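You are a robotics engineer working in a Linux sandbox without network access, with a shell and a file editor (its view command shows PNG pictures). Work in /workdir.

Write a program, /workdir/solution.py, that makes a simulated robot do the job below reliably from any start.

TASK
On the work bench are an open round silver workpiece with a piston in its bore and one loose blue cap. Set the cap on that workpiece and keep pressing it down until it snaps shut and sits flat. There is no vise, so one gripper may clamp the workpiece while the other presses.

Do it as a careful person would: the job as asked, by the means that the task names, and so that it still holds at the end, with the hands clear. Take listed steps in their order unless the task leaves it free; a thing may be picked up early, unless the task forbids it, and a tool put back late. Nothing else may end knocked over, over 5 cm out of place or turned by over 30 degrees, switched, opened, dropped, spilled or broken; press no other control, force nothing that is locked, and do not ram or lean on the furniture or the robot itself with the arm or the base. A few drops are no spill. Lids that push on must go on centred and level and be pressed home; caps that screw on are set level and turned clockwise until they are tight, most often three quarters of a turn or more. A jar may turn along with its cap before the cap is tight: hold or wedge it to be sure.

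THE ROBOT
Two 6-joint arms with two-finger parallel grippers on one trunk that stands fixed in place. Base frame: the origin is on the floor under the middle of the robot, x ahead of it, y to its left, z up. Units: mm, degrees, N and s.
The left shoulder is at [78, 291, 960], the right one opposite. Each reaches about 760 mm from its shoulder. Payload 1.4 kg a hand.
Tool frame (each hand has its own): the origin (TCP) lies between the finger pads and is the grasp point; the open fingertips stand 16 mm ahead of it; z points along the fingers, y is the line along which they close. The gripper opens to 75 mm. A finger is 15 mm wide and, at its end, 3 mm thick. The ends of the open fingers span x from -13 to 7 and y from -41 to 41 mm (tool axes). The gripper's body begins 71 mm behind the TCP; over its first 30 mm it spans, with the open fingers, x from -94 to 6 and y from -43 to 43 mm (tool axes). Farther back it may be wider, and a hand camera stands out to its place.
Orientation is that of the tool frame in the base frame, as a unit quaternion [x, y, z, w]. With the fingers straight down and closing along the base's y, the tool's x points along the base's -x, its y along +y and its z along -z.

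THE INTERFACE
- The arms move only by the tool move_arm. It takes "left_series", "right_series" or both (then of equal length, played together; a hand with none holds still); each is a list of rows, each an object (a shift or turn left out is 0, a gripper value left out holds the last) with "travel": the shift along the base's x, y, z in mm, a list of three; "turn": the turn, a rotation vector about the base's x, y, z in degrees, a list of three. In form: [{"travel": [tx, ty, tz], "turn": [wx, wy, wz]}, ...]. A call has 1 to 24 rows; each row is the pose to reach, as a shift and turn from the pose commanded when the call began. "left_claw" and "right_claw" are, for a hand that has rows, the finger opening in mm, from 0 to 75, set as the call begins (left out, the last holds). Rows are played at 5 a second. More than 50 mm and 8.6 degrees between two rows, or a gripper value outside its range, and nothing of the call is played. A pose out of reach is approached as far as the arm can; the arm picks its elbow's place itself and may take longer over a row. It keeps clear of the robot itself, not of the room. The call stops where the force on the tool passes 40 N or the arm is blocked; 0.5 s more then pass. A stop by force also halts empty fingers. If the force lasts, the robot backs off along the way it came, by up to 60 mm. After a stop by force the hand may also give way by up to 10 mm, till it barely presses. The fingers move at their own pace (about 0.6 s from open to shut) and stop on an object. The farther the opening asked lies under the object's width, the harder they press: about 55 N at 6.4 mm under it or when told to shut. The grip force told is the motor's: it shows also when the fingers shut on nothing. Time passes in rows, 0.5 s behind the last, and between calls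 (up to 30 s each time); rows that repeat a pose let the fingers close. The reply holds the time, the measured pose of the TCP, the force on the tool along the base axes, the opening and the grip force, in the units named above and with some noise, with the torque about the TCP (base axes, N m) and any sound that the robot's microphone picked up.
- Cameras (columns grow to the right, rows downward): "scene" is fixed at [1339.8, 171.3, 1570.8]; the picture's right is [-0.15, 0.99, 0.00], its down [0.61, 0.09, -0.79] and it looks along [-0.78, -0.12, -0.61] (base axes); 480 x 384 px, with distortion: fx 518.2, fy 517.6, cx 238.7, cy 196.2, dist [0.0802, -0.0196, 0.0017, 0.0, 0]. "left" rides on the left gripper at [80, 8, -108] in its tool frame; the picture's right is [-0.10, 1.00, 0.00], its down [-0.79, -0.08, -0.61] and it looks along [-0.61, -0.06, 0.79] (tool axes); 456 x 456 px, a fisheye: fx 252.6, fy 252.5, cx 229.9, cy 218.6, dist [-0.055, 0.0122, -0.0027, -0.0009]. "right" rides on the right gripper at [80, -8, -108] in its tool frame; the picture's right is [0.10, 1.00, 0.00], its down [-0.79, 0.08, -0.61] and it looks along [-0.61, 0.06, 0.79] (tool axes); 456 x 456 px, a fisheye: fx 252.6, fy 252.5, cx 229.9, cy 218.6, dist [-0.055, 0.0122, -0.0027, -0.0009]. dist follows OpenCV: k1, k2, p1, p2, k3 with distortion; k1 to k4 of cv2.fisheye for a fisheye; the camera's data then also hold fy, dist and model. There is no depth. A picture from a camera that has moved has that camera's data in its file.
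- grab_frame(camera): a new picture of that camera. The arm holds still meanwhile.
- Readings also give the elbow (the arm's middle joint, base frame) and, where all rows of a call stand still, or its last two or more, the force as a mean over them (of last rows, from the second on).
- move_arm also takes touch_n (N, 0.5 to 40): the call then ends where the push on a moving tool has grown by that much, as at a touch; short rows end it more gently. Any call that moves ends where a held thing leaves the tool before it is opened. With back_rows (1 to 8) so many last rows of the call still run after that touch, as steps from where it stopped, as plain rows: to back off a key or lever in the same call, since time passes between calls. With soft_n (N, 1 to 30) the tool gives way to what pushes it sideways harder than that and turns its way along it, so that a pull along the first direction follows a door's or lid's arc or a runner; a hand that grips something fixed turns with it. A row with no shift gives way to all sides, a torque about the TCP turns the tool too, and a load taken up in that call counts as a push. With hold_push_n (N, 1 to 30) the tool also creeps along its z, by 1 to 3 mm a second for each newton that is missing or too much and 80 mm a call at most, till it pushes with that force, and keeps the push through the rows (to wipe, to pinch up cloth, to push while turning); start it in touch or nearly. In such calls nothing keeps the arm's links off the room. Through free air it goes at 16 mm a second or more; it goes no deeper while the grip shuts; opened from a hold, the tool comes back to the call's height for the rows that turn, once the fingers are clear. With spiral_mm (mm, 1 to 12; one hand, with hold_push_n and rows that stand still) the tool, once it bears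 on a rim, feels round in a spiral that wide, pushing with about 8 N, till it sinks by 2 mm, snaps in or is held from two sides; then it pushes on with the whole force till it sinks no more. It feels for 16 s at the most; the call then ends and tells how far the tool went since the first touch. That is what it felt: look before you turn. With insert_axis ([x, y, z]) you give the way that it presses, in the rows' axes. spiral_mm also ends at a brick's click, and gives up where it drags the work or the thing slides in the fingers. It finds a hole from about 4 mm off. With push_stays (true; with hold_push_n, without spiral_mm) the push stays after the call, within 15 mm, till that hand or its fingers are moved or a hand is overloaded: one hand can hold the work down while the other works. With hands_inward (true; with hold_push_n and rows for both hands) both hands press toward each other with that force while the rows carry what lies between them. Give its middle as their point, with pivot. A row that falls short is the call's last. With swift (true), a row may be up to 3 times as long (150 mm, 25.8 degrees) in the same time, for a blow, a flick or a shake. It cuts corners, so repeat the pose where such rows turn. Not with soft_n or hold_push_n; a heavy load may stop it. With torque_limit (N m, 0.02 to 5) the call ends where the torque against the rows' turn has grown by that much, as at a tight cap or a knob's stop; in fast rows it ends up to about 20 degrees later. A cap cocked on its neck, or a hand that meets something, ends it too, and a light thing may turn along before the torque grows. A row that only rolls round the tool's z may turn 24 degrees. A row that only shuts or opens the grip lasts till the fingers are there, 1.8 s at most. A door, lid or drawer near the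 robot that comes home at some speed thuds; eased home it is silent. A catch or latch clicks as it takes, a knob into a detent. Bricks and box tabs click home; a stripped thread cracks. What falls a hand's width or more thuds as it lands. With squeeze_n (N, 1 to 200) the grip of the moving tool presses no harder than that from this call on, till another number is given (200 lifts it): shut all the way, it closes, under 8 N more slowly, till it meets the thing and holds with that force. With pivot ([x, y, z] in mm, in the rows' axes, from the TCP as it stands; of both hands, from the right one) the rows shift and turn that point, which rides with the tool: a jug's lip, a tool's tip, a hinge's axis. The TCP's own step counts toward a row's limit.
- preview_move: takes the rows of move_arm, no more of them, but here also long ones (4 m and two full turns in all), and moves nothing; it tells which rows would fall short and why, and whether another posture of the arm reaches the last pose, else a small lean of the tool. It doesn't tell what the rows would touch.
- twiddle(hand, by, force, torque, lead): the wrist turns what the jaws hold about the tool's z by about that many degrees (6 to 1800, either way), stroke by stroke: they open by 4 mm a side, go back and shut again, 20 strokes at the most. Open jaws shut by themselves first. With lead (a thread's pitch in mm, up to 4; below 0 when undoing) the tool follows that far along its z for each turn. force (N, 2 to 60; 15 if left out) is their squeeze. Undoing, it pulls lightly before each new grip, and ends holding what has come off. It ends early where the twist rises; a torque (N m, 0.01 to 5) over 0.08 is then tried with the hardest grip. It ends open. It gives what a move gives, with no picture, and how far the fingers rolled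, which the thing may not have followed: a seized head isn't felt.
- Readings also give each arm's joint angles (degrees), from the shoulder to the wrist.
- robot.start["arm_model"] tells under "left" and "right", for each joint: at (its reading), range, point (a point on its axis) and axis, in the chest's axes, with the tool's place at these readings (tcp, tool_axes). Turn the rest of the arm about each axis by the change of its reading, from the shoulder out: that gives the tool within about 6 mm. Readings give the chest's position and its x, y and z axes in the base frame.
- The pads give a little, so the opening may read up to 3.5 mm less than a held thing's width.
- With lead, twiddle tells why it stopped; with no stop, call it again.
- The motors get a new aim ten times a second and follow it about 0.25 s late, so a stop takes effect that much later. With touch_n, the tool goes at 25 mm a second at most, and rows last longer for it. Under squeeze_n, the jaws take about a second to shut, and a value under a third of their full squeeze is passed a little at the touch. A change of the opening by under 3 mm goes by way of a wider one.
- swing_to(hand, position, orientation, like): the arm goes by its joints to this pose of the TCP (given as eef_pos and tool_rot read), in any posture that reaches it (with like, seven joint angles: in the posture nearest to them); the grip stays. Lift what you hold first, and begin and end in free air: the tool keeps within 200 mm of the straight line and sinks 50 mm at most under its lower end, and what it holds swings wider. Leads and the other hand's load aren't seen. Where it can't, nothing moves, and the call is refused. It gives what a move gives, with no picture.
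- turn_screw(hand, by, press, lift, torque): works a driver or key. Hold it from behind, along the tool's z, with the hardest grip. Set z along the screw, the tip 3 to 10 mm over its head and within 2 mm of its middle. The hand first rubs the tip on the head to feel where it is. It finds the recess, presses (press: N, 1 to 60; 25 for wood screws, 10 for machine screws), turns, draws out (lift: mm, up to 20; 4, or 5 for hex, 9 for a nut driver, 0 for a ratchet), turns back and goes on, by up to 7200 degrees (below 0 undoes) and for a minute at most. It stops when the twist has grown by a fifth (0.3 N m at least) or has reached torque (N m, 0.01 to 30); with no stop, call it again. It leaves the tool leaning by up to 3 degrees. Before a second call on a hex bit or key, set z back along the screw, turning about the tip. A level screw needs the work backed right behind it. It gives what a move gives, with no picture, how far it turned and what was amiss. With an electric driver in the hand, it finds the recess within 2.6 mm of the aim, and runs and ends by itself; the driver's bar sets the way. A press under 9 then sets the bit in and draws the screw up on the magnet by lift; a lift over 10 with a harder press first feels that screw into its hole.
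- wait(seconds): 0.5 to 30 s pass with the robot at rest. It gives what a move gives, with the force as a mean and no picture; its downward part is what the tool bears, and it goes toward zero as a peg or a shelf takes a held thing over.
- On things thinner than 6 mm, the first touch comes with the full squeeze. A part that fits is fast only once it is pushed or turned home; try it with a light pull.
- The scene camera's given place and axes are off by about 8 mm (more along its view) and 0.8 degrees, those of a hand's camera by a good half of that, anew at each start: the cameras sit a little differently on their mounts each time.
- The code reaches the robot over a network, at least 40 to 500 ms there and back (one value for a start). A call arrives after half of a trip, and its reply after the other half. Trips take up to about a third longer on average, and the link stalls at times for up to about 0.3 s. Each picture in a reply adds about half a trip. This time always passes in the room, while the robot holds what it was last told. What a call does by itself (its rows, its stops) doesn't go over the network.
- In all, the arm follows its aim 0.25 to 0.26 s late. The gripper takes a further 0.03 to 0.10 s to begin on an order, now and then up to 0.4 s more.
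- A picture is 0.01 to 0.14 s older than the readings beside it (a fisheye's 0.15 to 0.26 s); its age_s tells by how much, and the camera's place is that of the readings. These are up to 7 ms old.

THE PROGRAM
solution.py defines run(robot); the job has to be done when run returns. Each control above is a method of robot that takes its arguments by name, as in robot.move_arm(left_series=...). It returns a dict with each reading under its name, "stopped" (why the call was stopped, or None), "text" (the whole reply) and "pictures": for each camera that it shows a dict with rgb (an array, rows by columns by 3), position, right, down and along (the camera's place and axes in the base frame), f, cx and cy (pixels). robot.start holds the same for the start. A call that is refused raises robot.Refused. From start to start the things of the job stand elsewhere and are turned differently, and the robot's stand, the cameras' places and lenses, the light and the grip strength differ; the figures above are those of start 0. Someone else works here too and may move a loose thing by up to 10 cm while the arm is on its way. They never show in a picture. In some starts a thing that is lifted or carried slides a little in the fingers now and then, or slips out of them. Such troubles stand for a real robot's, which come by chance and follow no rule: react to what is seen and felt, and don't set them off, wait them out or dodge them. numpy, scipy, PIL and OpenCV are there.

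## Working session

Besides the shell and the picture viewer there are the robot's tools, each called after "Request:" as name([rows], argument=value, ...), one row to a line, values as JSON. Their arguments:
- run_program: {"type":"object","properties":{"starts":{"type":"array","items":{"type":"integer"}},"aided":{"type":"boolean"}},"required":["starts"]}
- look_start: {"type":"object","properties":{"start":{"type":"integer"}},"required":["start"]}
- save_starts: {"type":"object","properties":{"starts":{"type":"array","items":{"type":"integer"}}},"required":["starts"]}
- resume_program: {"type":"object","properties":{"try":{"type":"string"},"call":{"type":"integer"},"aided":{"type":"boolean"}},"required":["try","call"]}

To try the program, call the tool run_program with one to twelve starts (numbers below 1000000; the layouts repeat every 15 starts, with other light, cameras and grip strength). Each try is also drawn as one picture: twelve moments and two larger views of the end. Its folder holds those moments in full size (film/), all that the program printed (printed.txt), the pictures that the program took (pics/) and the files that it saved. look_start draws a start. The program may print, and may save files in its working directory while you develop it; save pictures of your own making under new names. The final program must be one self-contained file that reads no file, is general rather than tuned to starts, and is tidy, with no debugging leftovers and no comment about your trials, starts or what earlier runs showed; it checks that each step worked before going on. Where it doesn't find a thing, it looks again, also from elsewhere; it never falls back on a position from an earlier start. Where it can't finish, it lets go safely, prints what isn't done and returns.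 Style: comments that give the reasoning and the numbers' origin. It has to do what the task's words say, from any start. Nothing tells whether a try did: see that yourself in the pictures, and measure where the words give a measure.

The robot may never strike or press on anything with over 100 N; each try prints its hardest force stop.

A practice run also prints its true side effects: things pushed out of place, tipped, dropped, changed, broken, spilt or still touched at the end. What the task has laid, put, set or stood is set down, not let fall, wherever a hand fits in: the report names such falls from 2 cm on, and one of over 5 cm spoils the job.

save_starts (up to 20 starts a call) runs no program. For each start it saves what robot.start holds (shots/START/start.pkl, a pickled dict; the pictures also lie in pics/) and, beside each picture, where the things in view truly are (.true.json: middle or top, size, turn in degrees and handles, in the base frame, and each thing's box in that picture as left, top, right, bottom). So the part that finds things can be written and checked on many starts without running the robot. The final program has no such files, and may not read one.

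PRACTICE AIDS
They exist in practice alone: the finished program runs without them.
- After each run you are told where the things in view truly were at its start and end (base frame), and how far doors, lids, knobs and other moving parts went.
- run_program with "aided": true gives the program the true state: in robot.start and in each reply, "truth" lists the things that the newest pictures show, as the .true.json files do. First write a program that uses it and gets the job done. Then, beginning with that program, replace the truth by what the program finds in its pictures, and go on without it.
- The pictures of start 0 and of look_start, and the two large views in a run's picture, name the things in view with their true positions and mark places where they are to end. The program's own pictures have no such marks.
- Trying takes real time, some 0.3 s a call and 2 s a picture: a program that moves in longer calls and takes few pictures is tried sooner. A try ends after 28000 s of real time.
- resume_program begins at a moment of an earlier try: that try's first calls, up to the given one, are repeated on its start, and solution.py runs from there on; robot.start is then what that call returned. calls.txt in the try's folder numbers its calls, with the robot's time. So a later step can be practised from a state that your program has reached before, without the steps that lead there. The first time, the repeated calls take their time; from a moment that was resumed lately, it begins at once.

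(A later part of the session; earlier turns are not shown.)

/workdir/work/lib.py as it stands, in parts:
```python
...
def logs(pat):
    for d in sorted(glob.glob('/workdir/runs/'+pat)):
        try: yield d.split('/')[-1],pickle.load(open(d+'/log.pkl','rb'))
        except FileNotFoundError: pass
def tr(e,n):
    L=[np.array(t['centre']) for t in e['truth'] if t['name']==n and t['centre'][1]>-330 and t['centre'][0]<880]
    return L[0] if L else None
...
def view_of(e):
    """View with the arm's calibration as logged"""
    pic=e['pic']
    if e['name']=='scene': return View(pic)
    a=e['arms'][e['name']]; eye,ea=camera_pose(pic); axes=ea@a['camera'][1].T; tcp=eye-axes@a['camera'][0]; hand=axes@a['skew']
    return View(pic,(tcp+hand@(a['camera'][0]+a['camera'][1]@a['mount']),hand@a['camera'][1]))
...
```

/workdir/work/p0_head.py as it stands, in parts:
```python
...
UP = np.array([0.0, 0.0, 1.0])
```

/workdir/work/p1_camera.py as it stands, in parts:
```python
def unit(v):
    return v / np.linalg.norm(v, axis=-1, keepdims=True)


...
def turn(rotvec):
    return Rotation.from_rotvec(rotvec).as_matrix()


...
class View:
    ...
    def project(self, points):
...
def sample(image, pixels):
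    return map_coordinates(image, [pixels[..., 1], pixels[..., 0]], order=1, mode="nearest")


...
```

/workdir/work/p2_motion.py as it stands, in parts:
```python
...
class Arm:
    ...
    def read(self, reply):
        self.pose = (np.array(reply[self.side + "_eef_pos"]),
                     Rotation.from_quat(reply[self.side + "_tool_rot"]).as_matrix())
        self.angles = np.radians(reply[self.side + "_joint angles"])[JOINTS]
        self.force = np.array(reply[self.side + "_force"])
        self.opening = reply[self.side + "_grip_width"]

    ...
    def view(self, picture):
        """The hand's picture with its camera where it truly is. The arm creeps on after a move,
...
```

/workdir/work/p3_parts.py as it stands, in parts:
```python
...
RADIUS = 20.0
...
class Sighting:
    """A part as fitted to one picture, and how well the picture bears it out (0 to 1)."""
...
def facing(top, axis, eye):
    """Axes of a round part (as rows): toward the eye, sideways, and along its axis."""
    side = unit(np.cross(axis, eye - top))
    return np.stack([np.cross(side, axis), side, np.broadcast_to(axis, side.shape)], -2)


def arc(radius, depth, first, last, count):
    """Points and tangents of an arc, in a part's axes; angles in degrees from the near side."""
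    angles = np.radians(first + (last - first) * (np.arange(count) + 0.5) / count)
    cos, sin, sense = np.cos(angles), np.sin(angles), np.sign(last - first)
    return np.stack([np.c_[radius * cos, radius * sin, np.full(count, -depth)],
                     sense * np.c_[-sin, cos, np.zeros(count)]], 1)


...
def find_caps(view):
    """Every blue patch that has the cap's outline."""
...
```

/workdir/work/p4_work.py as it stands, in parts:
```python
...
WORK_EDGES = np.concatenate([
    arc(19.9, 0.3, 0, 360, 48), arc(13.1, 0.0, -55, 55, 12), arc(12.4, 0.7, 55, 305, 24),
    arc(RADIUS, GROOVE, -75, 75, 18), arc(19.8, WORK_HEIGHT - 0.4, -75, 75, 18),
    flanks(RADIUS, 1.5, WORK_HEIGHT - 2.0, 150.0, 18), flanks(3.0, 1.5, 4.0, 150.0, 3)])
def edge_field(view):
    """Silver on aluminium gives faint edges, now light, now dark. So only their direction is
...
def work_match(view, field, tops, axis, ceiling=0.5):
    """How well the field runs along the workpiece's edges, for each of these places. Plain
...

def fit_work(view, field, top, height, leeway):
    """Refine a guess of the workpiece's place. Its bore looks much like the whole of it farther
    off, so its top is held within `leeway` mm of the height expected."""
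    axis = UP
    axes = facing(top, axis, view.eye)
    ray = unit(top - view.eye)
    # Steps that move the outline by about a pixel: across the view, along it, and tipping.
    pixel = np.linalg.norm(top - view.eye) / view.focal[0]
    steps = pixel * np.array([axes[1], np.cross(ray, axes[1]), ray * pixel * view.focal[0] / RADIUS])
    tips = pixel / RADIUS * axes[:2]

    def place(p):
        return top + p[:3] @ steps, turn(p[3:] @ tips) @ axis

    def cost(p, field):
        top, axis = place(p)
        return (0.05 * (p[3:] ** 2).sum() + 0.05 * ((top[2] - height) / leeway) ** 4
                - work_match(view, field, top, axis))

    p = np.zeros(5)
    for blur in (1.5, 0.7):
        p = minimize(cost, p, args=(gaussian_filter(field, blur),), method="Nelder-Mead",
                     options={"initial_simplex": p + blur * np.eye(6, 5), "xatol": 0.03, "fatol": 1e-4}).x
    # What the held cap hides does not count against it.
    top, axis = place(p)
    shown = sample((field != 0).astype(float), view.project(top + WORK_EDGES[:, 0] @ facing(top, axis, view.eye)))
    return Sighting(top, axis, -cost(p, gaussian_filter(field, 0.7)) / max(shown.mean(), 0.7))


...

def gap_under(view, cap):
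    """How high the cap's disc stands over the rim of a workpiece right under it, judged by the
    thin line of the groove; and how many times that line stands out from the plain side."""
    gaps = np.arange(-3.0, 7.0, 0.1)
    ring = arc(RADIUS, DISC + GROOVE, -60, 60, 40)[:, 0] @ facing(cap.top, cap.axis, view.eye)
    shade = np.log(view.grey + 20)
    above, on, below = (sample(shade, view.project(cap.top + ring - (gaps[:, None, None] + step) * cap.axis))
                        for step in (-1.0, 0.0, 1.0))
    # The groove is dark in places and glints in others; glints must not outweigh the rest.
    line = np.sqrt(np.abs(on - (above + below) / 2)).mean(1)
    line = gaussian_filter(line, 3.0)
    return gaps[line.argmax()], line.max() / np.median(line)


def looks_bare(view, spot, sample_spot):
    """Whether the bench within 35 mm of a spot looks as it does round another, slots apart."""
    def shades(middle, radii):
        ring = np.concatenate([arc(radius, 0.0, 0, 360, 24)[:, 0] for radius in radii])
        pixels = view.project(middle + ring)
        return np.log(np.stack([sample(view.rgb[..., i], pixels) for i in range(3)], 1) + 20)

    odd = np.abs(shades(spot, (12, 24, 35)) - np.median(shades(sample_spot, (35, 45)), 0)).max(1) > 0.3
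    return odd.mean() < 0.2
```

View /workdir/work/a.png

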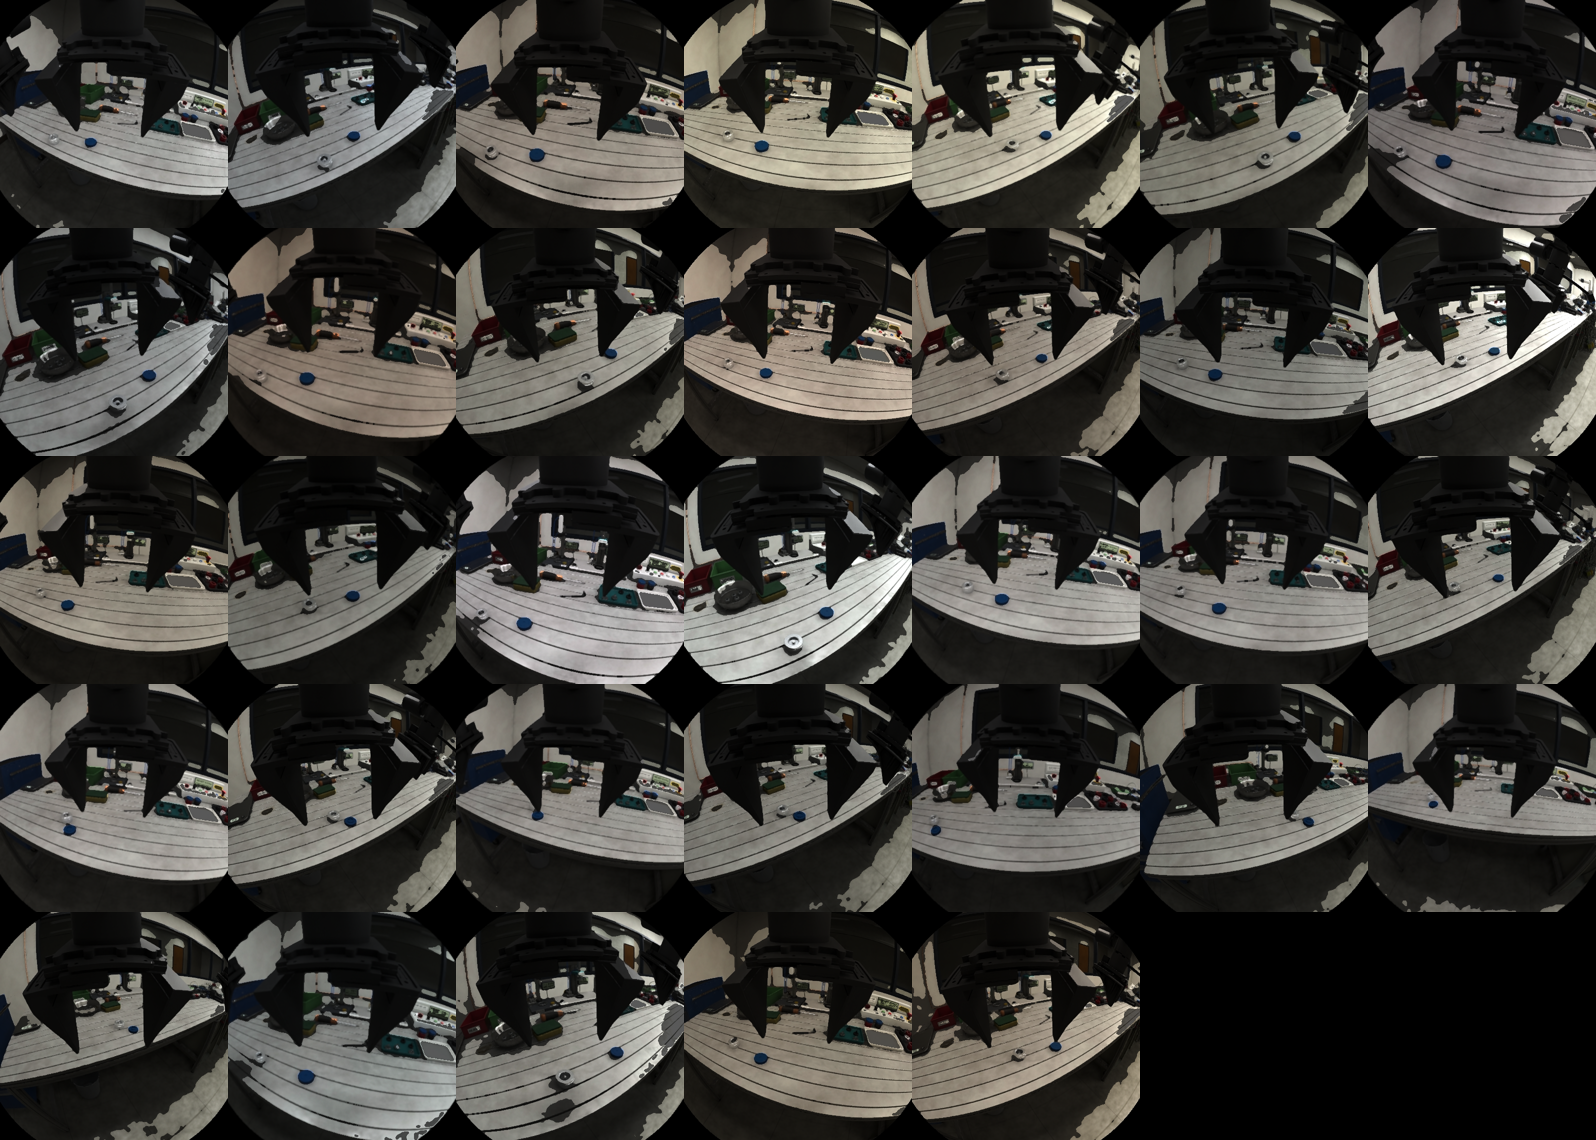

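```bash
cd /workdir/work; python3 - <<'E'
import re
s=open('p4_work.py').read()
old=s[s.index('def fit_work'):s.index('def gap_under')]
new='''def fit_work(view, field, guess, height, leeway):
    """Refine a guess of the workpiece's place. Its bore looks much like the whole of it farther
    off, so its top is held within `leeway` mm of the height expected."""
    axes = facing(guess, UP, view.eye)
    ray = unit(guess - view.eye)
    # Steps that move the outline by about a pixel: across the view, along it, and tipping.
    pixel = np.linalg.norm(guess - view.eye) / view.focal[0]
    steps = pixel * np.array([axes[1], np.cross(ray, axes[1]), ray * pixel * view.focal[0] / RADIUS])
    tips = pixel / RADIUS * axes[:2]

    def place(p):
        return guess + p[:3] @ steps, turn(p[3:] @ tips) @ UP

    def cost(p, field):
        top, axis = place(p)
        return (0.05 * (p[3:] ** 2).sum() + 0.05 * ((top[2] - height) / leeway) ** 4
                - work_match(view, field, top, axis))

    p = np.zeros(5)
    for blur in (1.5, 0.7):
        fit = minimize(cost, p, args=(gaussian_filter(field, blur),), method="Nelder-Mead",
                       options={"initial_simplex": p + blur * np.eye(6, 5), "xatol": 0.03, "fatol": 1e-4})
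        p = fit.x
    # What the held cap hides does not count against it.
    top, axis = place(p)
    shown = sample((field != 0).astype(float), view.project(top + WORK_EDGES[:, 0] @ facing(top, axis, view.eye)))
    return Sighting(top, axis, -fit.fun / max(shown.mean(), 0.7))


def bench_share(view, known, spots, radii):
    """For each spot, how much of these rings round it has the shade that the bench has round
    `known`. The floor is about half as bright; the median passes over the bench's slots."""
    def rings(middles, radii):
        return view.project(middles[..., None, :] + np.concatenate([arc(r, 0.0, 0, 360, 16)[:, 0] for r in radii]))

    shade = np.log(cv2.medianBlur(view.rgb.astype(np.uint8), 9) + 20.0)
    usual = np.median([sample(shade[..., i], rings(known, (40, 50))) for i in range(3)], axis=1)
    alike = np.pad((np.abs(shade - usual).max(2) < 0.3)[1:-1, 1:-1], 1)       # nothing outside the picture
    return sample(alike.astype(float), rings(spots, radii)).mean(-1)


def find_work(view, around, within, heights, allowed=None):
    """The best match at most `within` mm from a place, within `heights` mm of its height, and
    among the places that the function `allowed` lets pass."""
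    field = edge_field(view)
    soft = gaussian_filter(field, 1.2)
    # Try every second pixel, at distances 7 % apart; beyond 450 mm too little of it shows.
    rays = view.rays(np.argwhere(view.grey[::2, ::2] > 30)[:, ::-1] * 2)
    distances = np.linalg.norm(around - view.eye) * 1.07 ** np.arange(-15, 16)
    tops = (view.eye + rays[:, None] * distances[(distances > 80) & (distances < 450), None]).reshape(-1, 3)
    tops = tops[(np.linalg.norm((tops - around)[:, :2], axis=1) < within)
                & (np.abs(tops[:, 2] - around[2]) < heights + 0.035 * abs(view.eye[2] - around[2]))]
    if allowed and len(tops):
        tops = tops[allowed(tops)]
    if not len(tops):
        return Sighting(around, UP, 0.0)
    scores = np.concatenate([work_match(view, soft, part, UP) for part in np.array_split(tops, len(tops) // 2000 + 1)])
    found = []
    for _ in range(3):
        best = tops[scores.argmax()]
        found.append(fit_work(view, field, best, around[2], heights))
        scores[np.linalg.norm(unit(tops - view.eye) - unit(best - view.eye), axis=1) * view.focal[0] < 6] = -1
    find_work.all = found  # DEV
    return max(found, key=lambda work: work.quality)


'''
s=s.replace(old,new)
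s=s[:s.index('\n\ndef looks_bare')]
open('p4_work.py','w').write(s)
E
cat > t30.py <<'E'
from lib import *
from multiprocessing import Pool
feet=np.array([[78,-291.],[78,291.]])
def job(a):
    name,i,e,kind=a; v=view_of(e); t=tr(e,'cap'); w=tr(e,'capped workpiece')
    if t is None or w is None: return None
    cs=[c for c in find_caps(v) if np.linalg.norm(c.top-t)<110]
    if not cs: return None
    c=cs[0]
    k=np.linalg.norm(c.top-v.eye)/np.linalg.norm(t+UP*7-v.eye); wt=c.top+k*(w+UP*13-t-UP*7)
    if kind=='survey': around,within,h=c.top+UP*12,400,30
    elif kind=='first': around,within,h=wt,140,20
    else: around,within,h=wt,140,8
    ok=lambda tops:(bench_share(v,around-UP*25,tops-UP*25,(30,40))>0.5)&(np.linalg.norm(tops[:,None,:2]-feet,axis=2).min(1)<800)
    true=find_work(v,wt,30,h); 
    false=find_work(v,around,within,h,lambda tops:ok(tops)&(np.linalg.norm(v.project(tops)-v.project(true.top),axis=1)>1.2*20*252/np.linalg.norm(wt-v.eye)))
    return kind,name,i,e['name'][0],'true %.2f share %.2f err %3.0f | false %.2f at %3.0f'%(true.quality,bench_share(v,around-UP*25,true.top-UP*25,(30,40)),np.linalg.norm(true.top-wt),false.quality,np.linalg.norm(false.top-wt)),'eye up %.0f'%(v.eye[2]-wt[2])
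J=[];seen=set()
for name,L in logs('02[1-5]*'):
    held=[i for i,e in enumerate(L) if 'align' in e['tag']][:2]
    for i,e in enumerate(L):
        kind='survey' if 'survey' in e['tag'] and i<2 else 'first' if i==2 else 'held' if i in held else None
        if kind and (name[4:],i) not in seen: seen.add((name[4:],i)); J.append((name,i,e,kind))
with Pool(2) as p: R=[r for r in p.map(job,J) if r]
for r in sorted(R): print(*r)
E
OMP_NUM_THREADS=1 python3 t30.py
```

```text
first 021_start0 2 r true 0.66 share 0.99 err   3 | false 0.48 at 140 eye up 136
first 021_start2 2 r true 0.72 share 1.00 err  17 | false 0.43 at  70 eye up 165
first 021_start5 2 r true 0.72 share 0.97 err  17 | false 0.25 at  63 eye up 158
first 021_start7 2 r true 0.53 share 1.00 err  14 | false 0.33 at 131 eye up 85
first 022_start3 2 r true 0.68 share 0.97 err   7 | false 0.41 at 124 eye up 151
first 022_start8 2 r true 0.71 share 1.00 err  16 | false 0.40 at  69 eye up 145
first 024_start1 2 r true 0.70 share 1.00 err  20 | false 0.43 at 128 eye up 156
first 024_start10 2 r true 0.78 share 0.97 err  18 | false 0.48 at 143 eye up 157
first 024_start13 2 r true 0.65 share 1.00 err  12 | false 0.39 at 140 eye up 163
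first 025_start21 2 r true 0.71 share 1.00 err  11 | false 0.42 at 136 eye up 158
first 025_start25 2 r true 0.69 share 1.00 err  19 | false 0.31 at  78 eye up 154
first 025_start27 2 r true 0.68 share 1.00 err   6 | false 0.41 at 107 eye up 144
first 025_start29 2 r true 0.58 share 1.00 err  20 | false 0.41 at 123 eye up 141
held 021_start0 24 l true 0.76 share 0.77 err   0 | false 0.32 at  46 eye up 54
held 021_start0 25 l true 0.76 share 0.84 err   1 | false 0.35 at  45 eye up 47
held 021_start2 6 r true 0.80 share 0.75 err   5 | false 0.44 at 153 eye up 93
held 021_start2 7 r true 0.82 share 0.73 err   1 | false 0.31 at 131 eye up 90
held 021_start5 6 r true 0.72 share 0.94 err   2 | false 0.32 at 128 eye up 53
held 021_start5 7 r true 0.71 share 1.00 err   2 | false 0.34 at  97 eye up 42
held 021_start7 6 r true 0.76 share 1.00 err   3 | false 0.29 at 126 eye up 54
held 021_start7 7 r true 0.70 share 1.00 err   3 | false 0.41 at 125 eye up 51
held 022_start3 14 r true 0.80 share 0.97 err   6 | false 0.33 at 134 eye up 71
held 022_start3 15 r true 0.74 share 0.96 err   6 | false 0.34 at 135 eye up 61
held 022_start8 6 r true 0.71 share 0.96 err   3 | false 0.33 at 118 eye up 58
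held 024_start1 10 l true 0.71 share 1.00 err   3 | false 0.34 at  50 eye up 52
held 024_start1 11 l true 0.76 share 0.87 err   1 | false 0.42 at  66 eye up 49
held 024_start10 6 r true 0.56 share 1.00 err   2 | false 0.39 at 113 eye up 32
held 024_start10 7 r true 0.61 share 1.00 err   1 | false 0.36 at  50 eye up 19
held 024_start13 10 l true 0.70 share 0.91 err   3 | false 0.31 at  70 eye up 49
held 024_start13 11 l true 0.74 share 0.85 err   2 | false 0.34 at  42 eye up 47
held 024_start3 6 r true 0.82 share 0.97 err   5 | false 0.32 at  69 eye up 70
held 024_start3 7 r true 0.83 share 0.94 err   3 | false 0.36 at 132 eye up 64
held 025_start1 14 l true 0.72 share 1.00 err   2 | false 0.33 at  51 eye up 57
held 025_start1 15 l true 0.73 share 0.91 err   2 | false 0.39 at  63 eye up 54
held 025_start21 6 r true 0.74 share 0.94 err   4 | false 0.32 at  60 eye up 67
held 025_start21 7 r true 0.80 share 0.96 err   2 | false 0.30 at  49 eye up 62
held 025_start25 6 r true 0.49 share 1.00 err   1 | false 0.44 at 104 eye up 11
held 025_start25 7 r true 0.51 share 1.00 err   2 | false 0.32 at  74 eye up 13
held 025_start27 6 r true 0.71 share 0.98 err   1 | false 0.38 at  66 eye up 56
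held 025_start27 7 r true 0.67 share 0.97 err   5 | false 0.37 at 104 eye up 52
held 025_start29 26 r true 0.59 share 1.00 err   4 | false 0.35 at  45 eye up 26
held 025_start3 8 r true 0.78 share 0.98 err   6 | false 0.33 at  76 eye up 70
held 025_start3 9 r true 0.79 share 0.98 err   4 | false 0.35 at 134 eye up 65
survey 021_start0 0 r true 0.00 share 1.00 err   0 | false 0.42 at 339 eye up 301
survey 021_start0 1 l true 0.70 share 0.97 err  36 | false 0.35 at 158 eye up 275
survey 021_start2 0 r true 0.75 share 0.91 err  11 | false 0.41 at 355 eye up 239
survey 021_start5 0 r true 0.70 share 0.97 err  20 | false 0.36 at 385 eye up 247
survey 021_start5 1 l true 0.66 share 0.84 err  20 | false 0.39 at 164 eye up 297
survey 021_start7 1 l true 0.70 share 0.95 err  29 | false 0.39 at  93 eye up 268
survey 022_start3 0 r true 0.69 share 0.64 err  31 | false 0.41 at  24 eye up 244
survey 022_start3 1 l true 0.72 share 0.88 err   9 | false 0.42 at 188 eye up 255
survey 022_start8 0 r true 0.75 share 0.96 err  16 | false 0.56 at  22 eye up 237
survey 022_start8 1 l true 0.78 share 0.96 err  40 | false 0.39 at  99 eye up 237
survey 024_start1 0 r true 0.00 share 0.95 err   0 | false 0.36 at 373 eye up 288
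survey 024_start1 1 l true 0.65 share 0.87 err  47 | false 0.42 at  47 eye up 288
survey 024_start10 0 r true 0.71 share 0.96 err  27 | false 0.38 at 338 eye up 246
survey 024_start10 1 l true 0.68 share 0.68 err  16 | false 0.38 at  90 eye up 266
survey 024_start13 0 r true 0.00 share 1.00 err   0 | false 0.39 at 396 eye up 280
survey 024_start13 1 l true 0.67 share 0.94 err  15 | false 0.38 at 134 eye up 254
survey 025_start21 0 r true 0.76 share 0.68 err   8 | false 0.43 at 127 eye up 261
survey 025_start21 1 l true 0.84 share 0.88 err   9 | false 0.42 at  81 eye up 274
survey 025_start25 0 r true 0.64 share 1.00 err  21 | false 0.43 at 391 eye up 246
survey 025_start27 0 r true 0.69 share 0.91 err   7 | false 0.42 at 145 eye up 243
survey 025_start27 1 l true 0.76 share 0.59 err  22 | false 0.39 at 224 eye up 231
survey 025_start29 0 r true 0.00 share 0.94 err   0 | false 0.37 at 353 eye up 260
survey 025_start29 1 l true 0.61 share 0.87 err   9 | false 0.42 at 449 eye up 281
```

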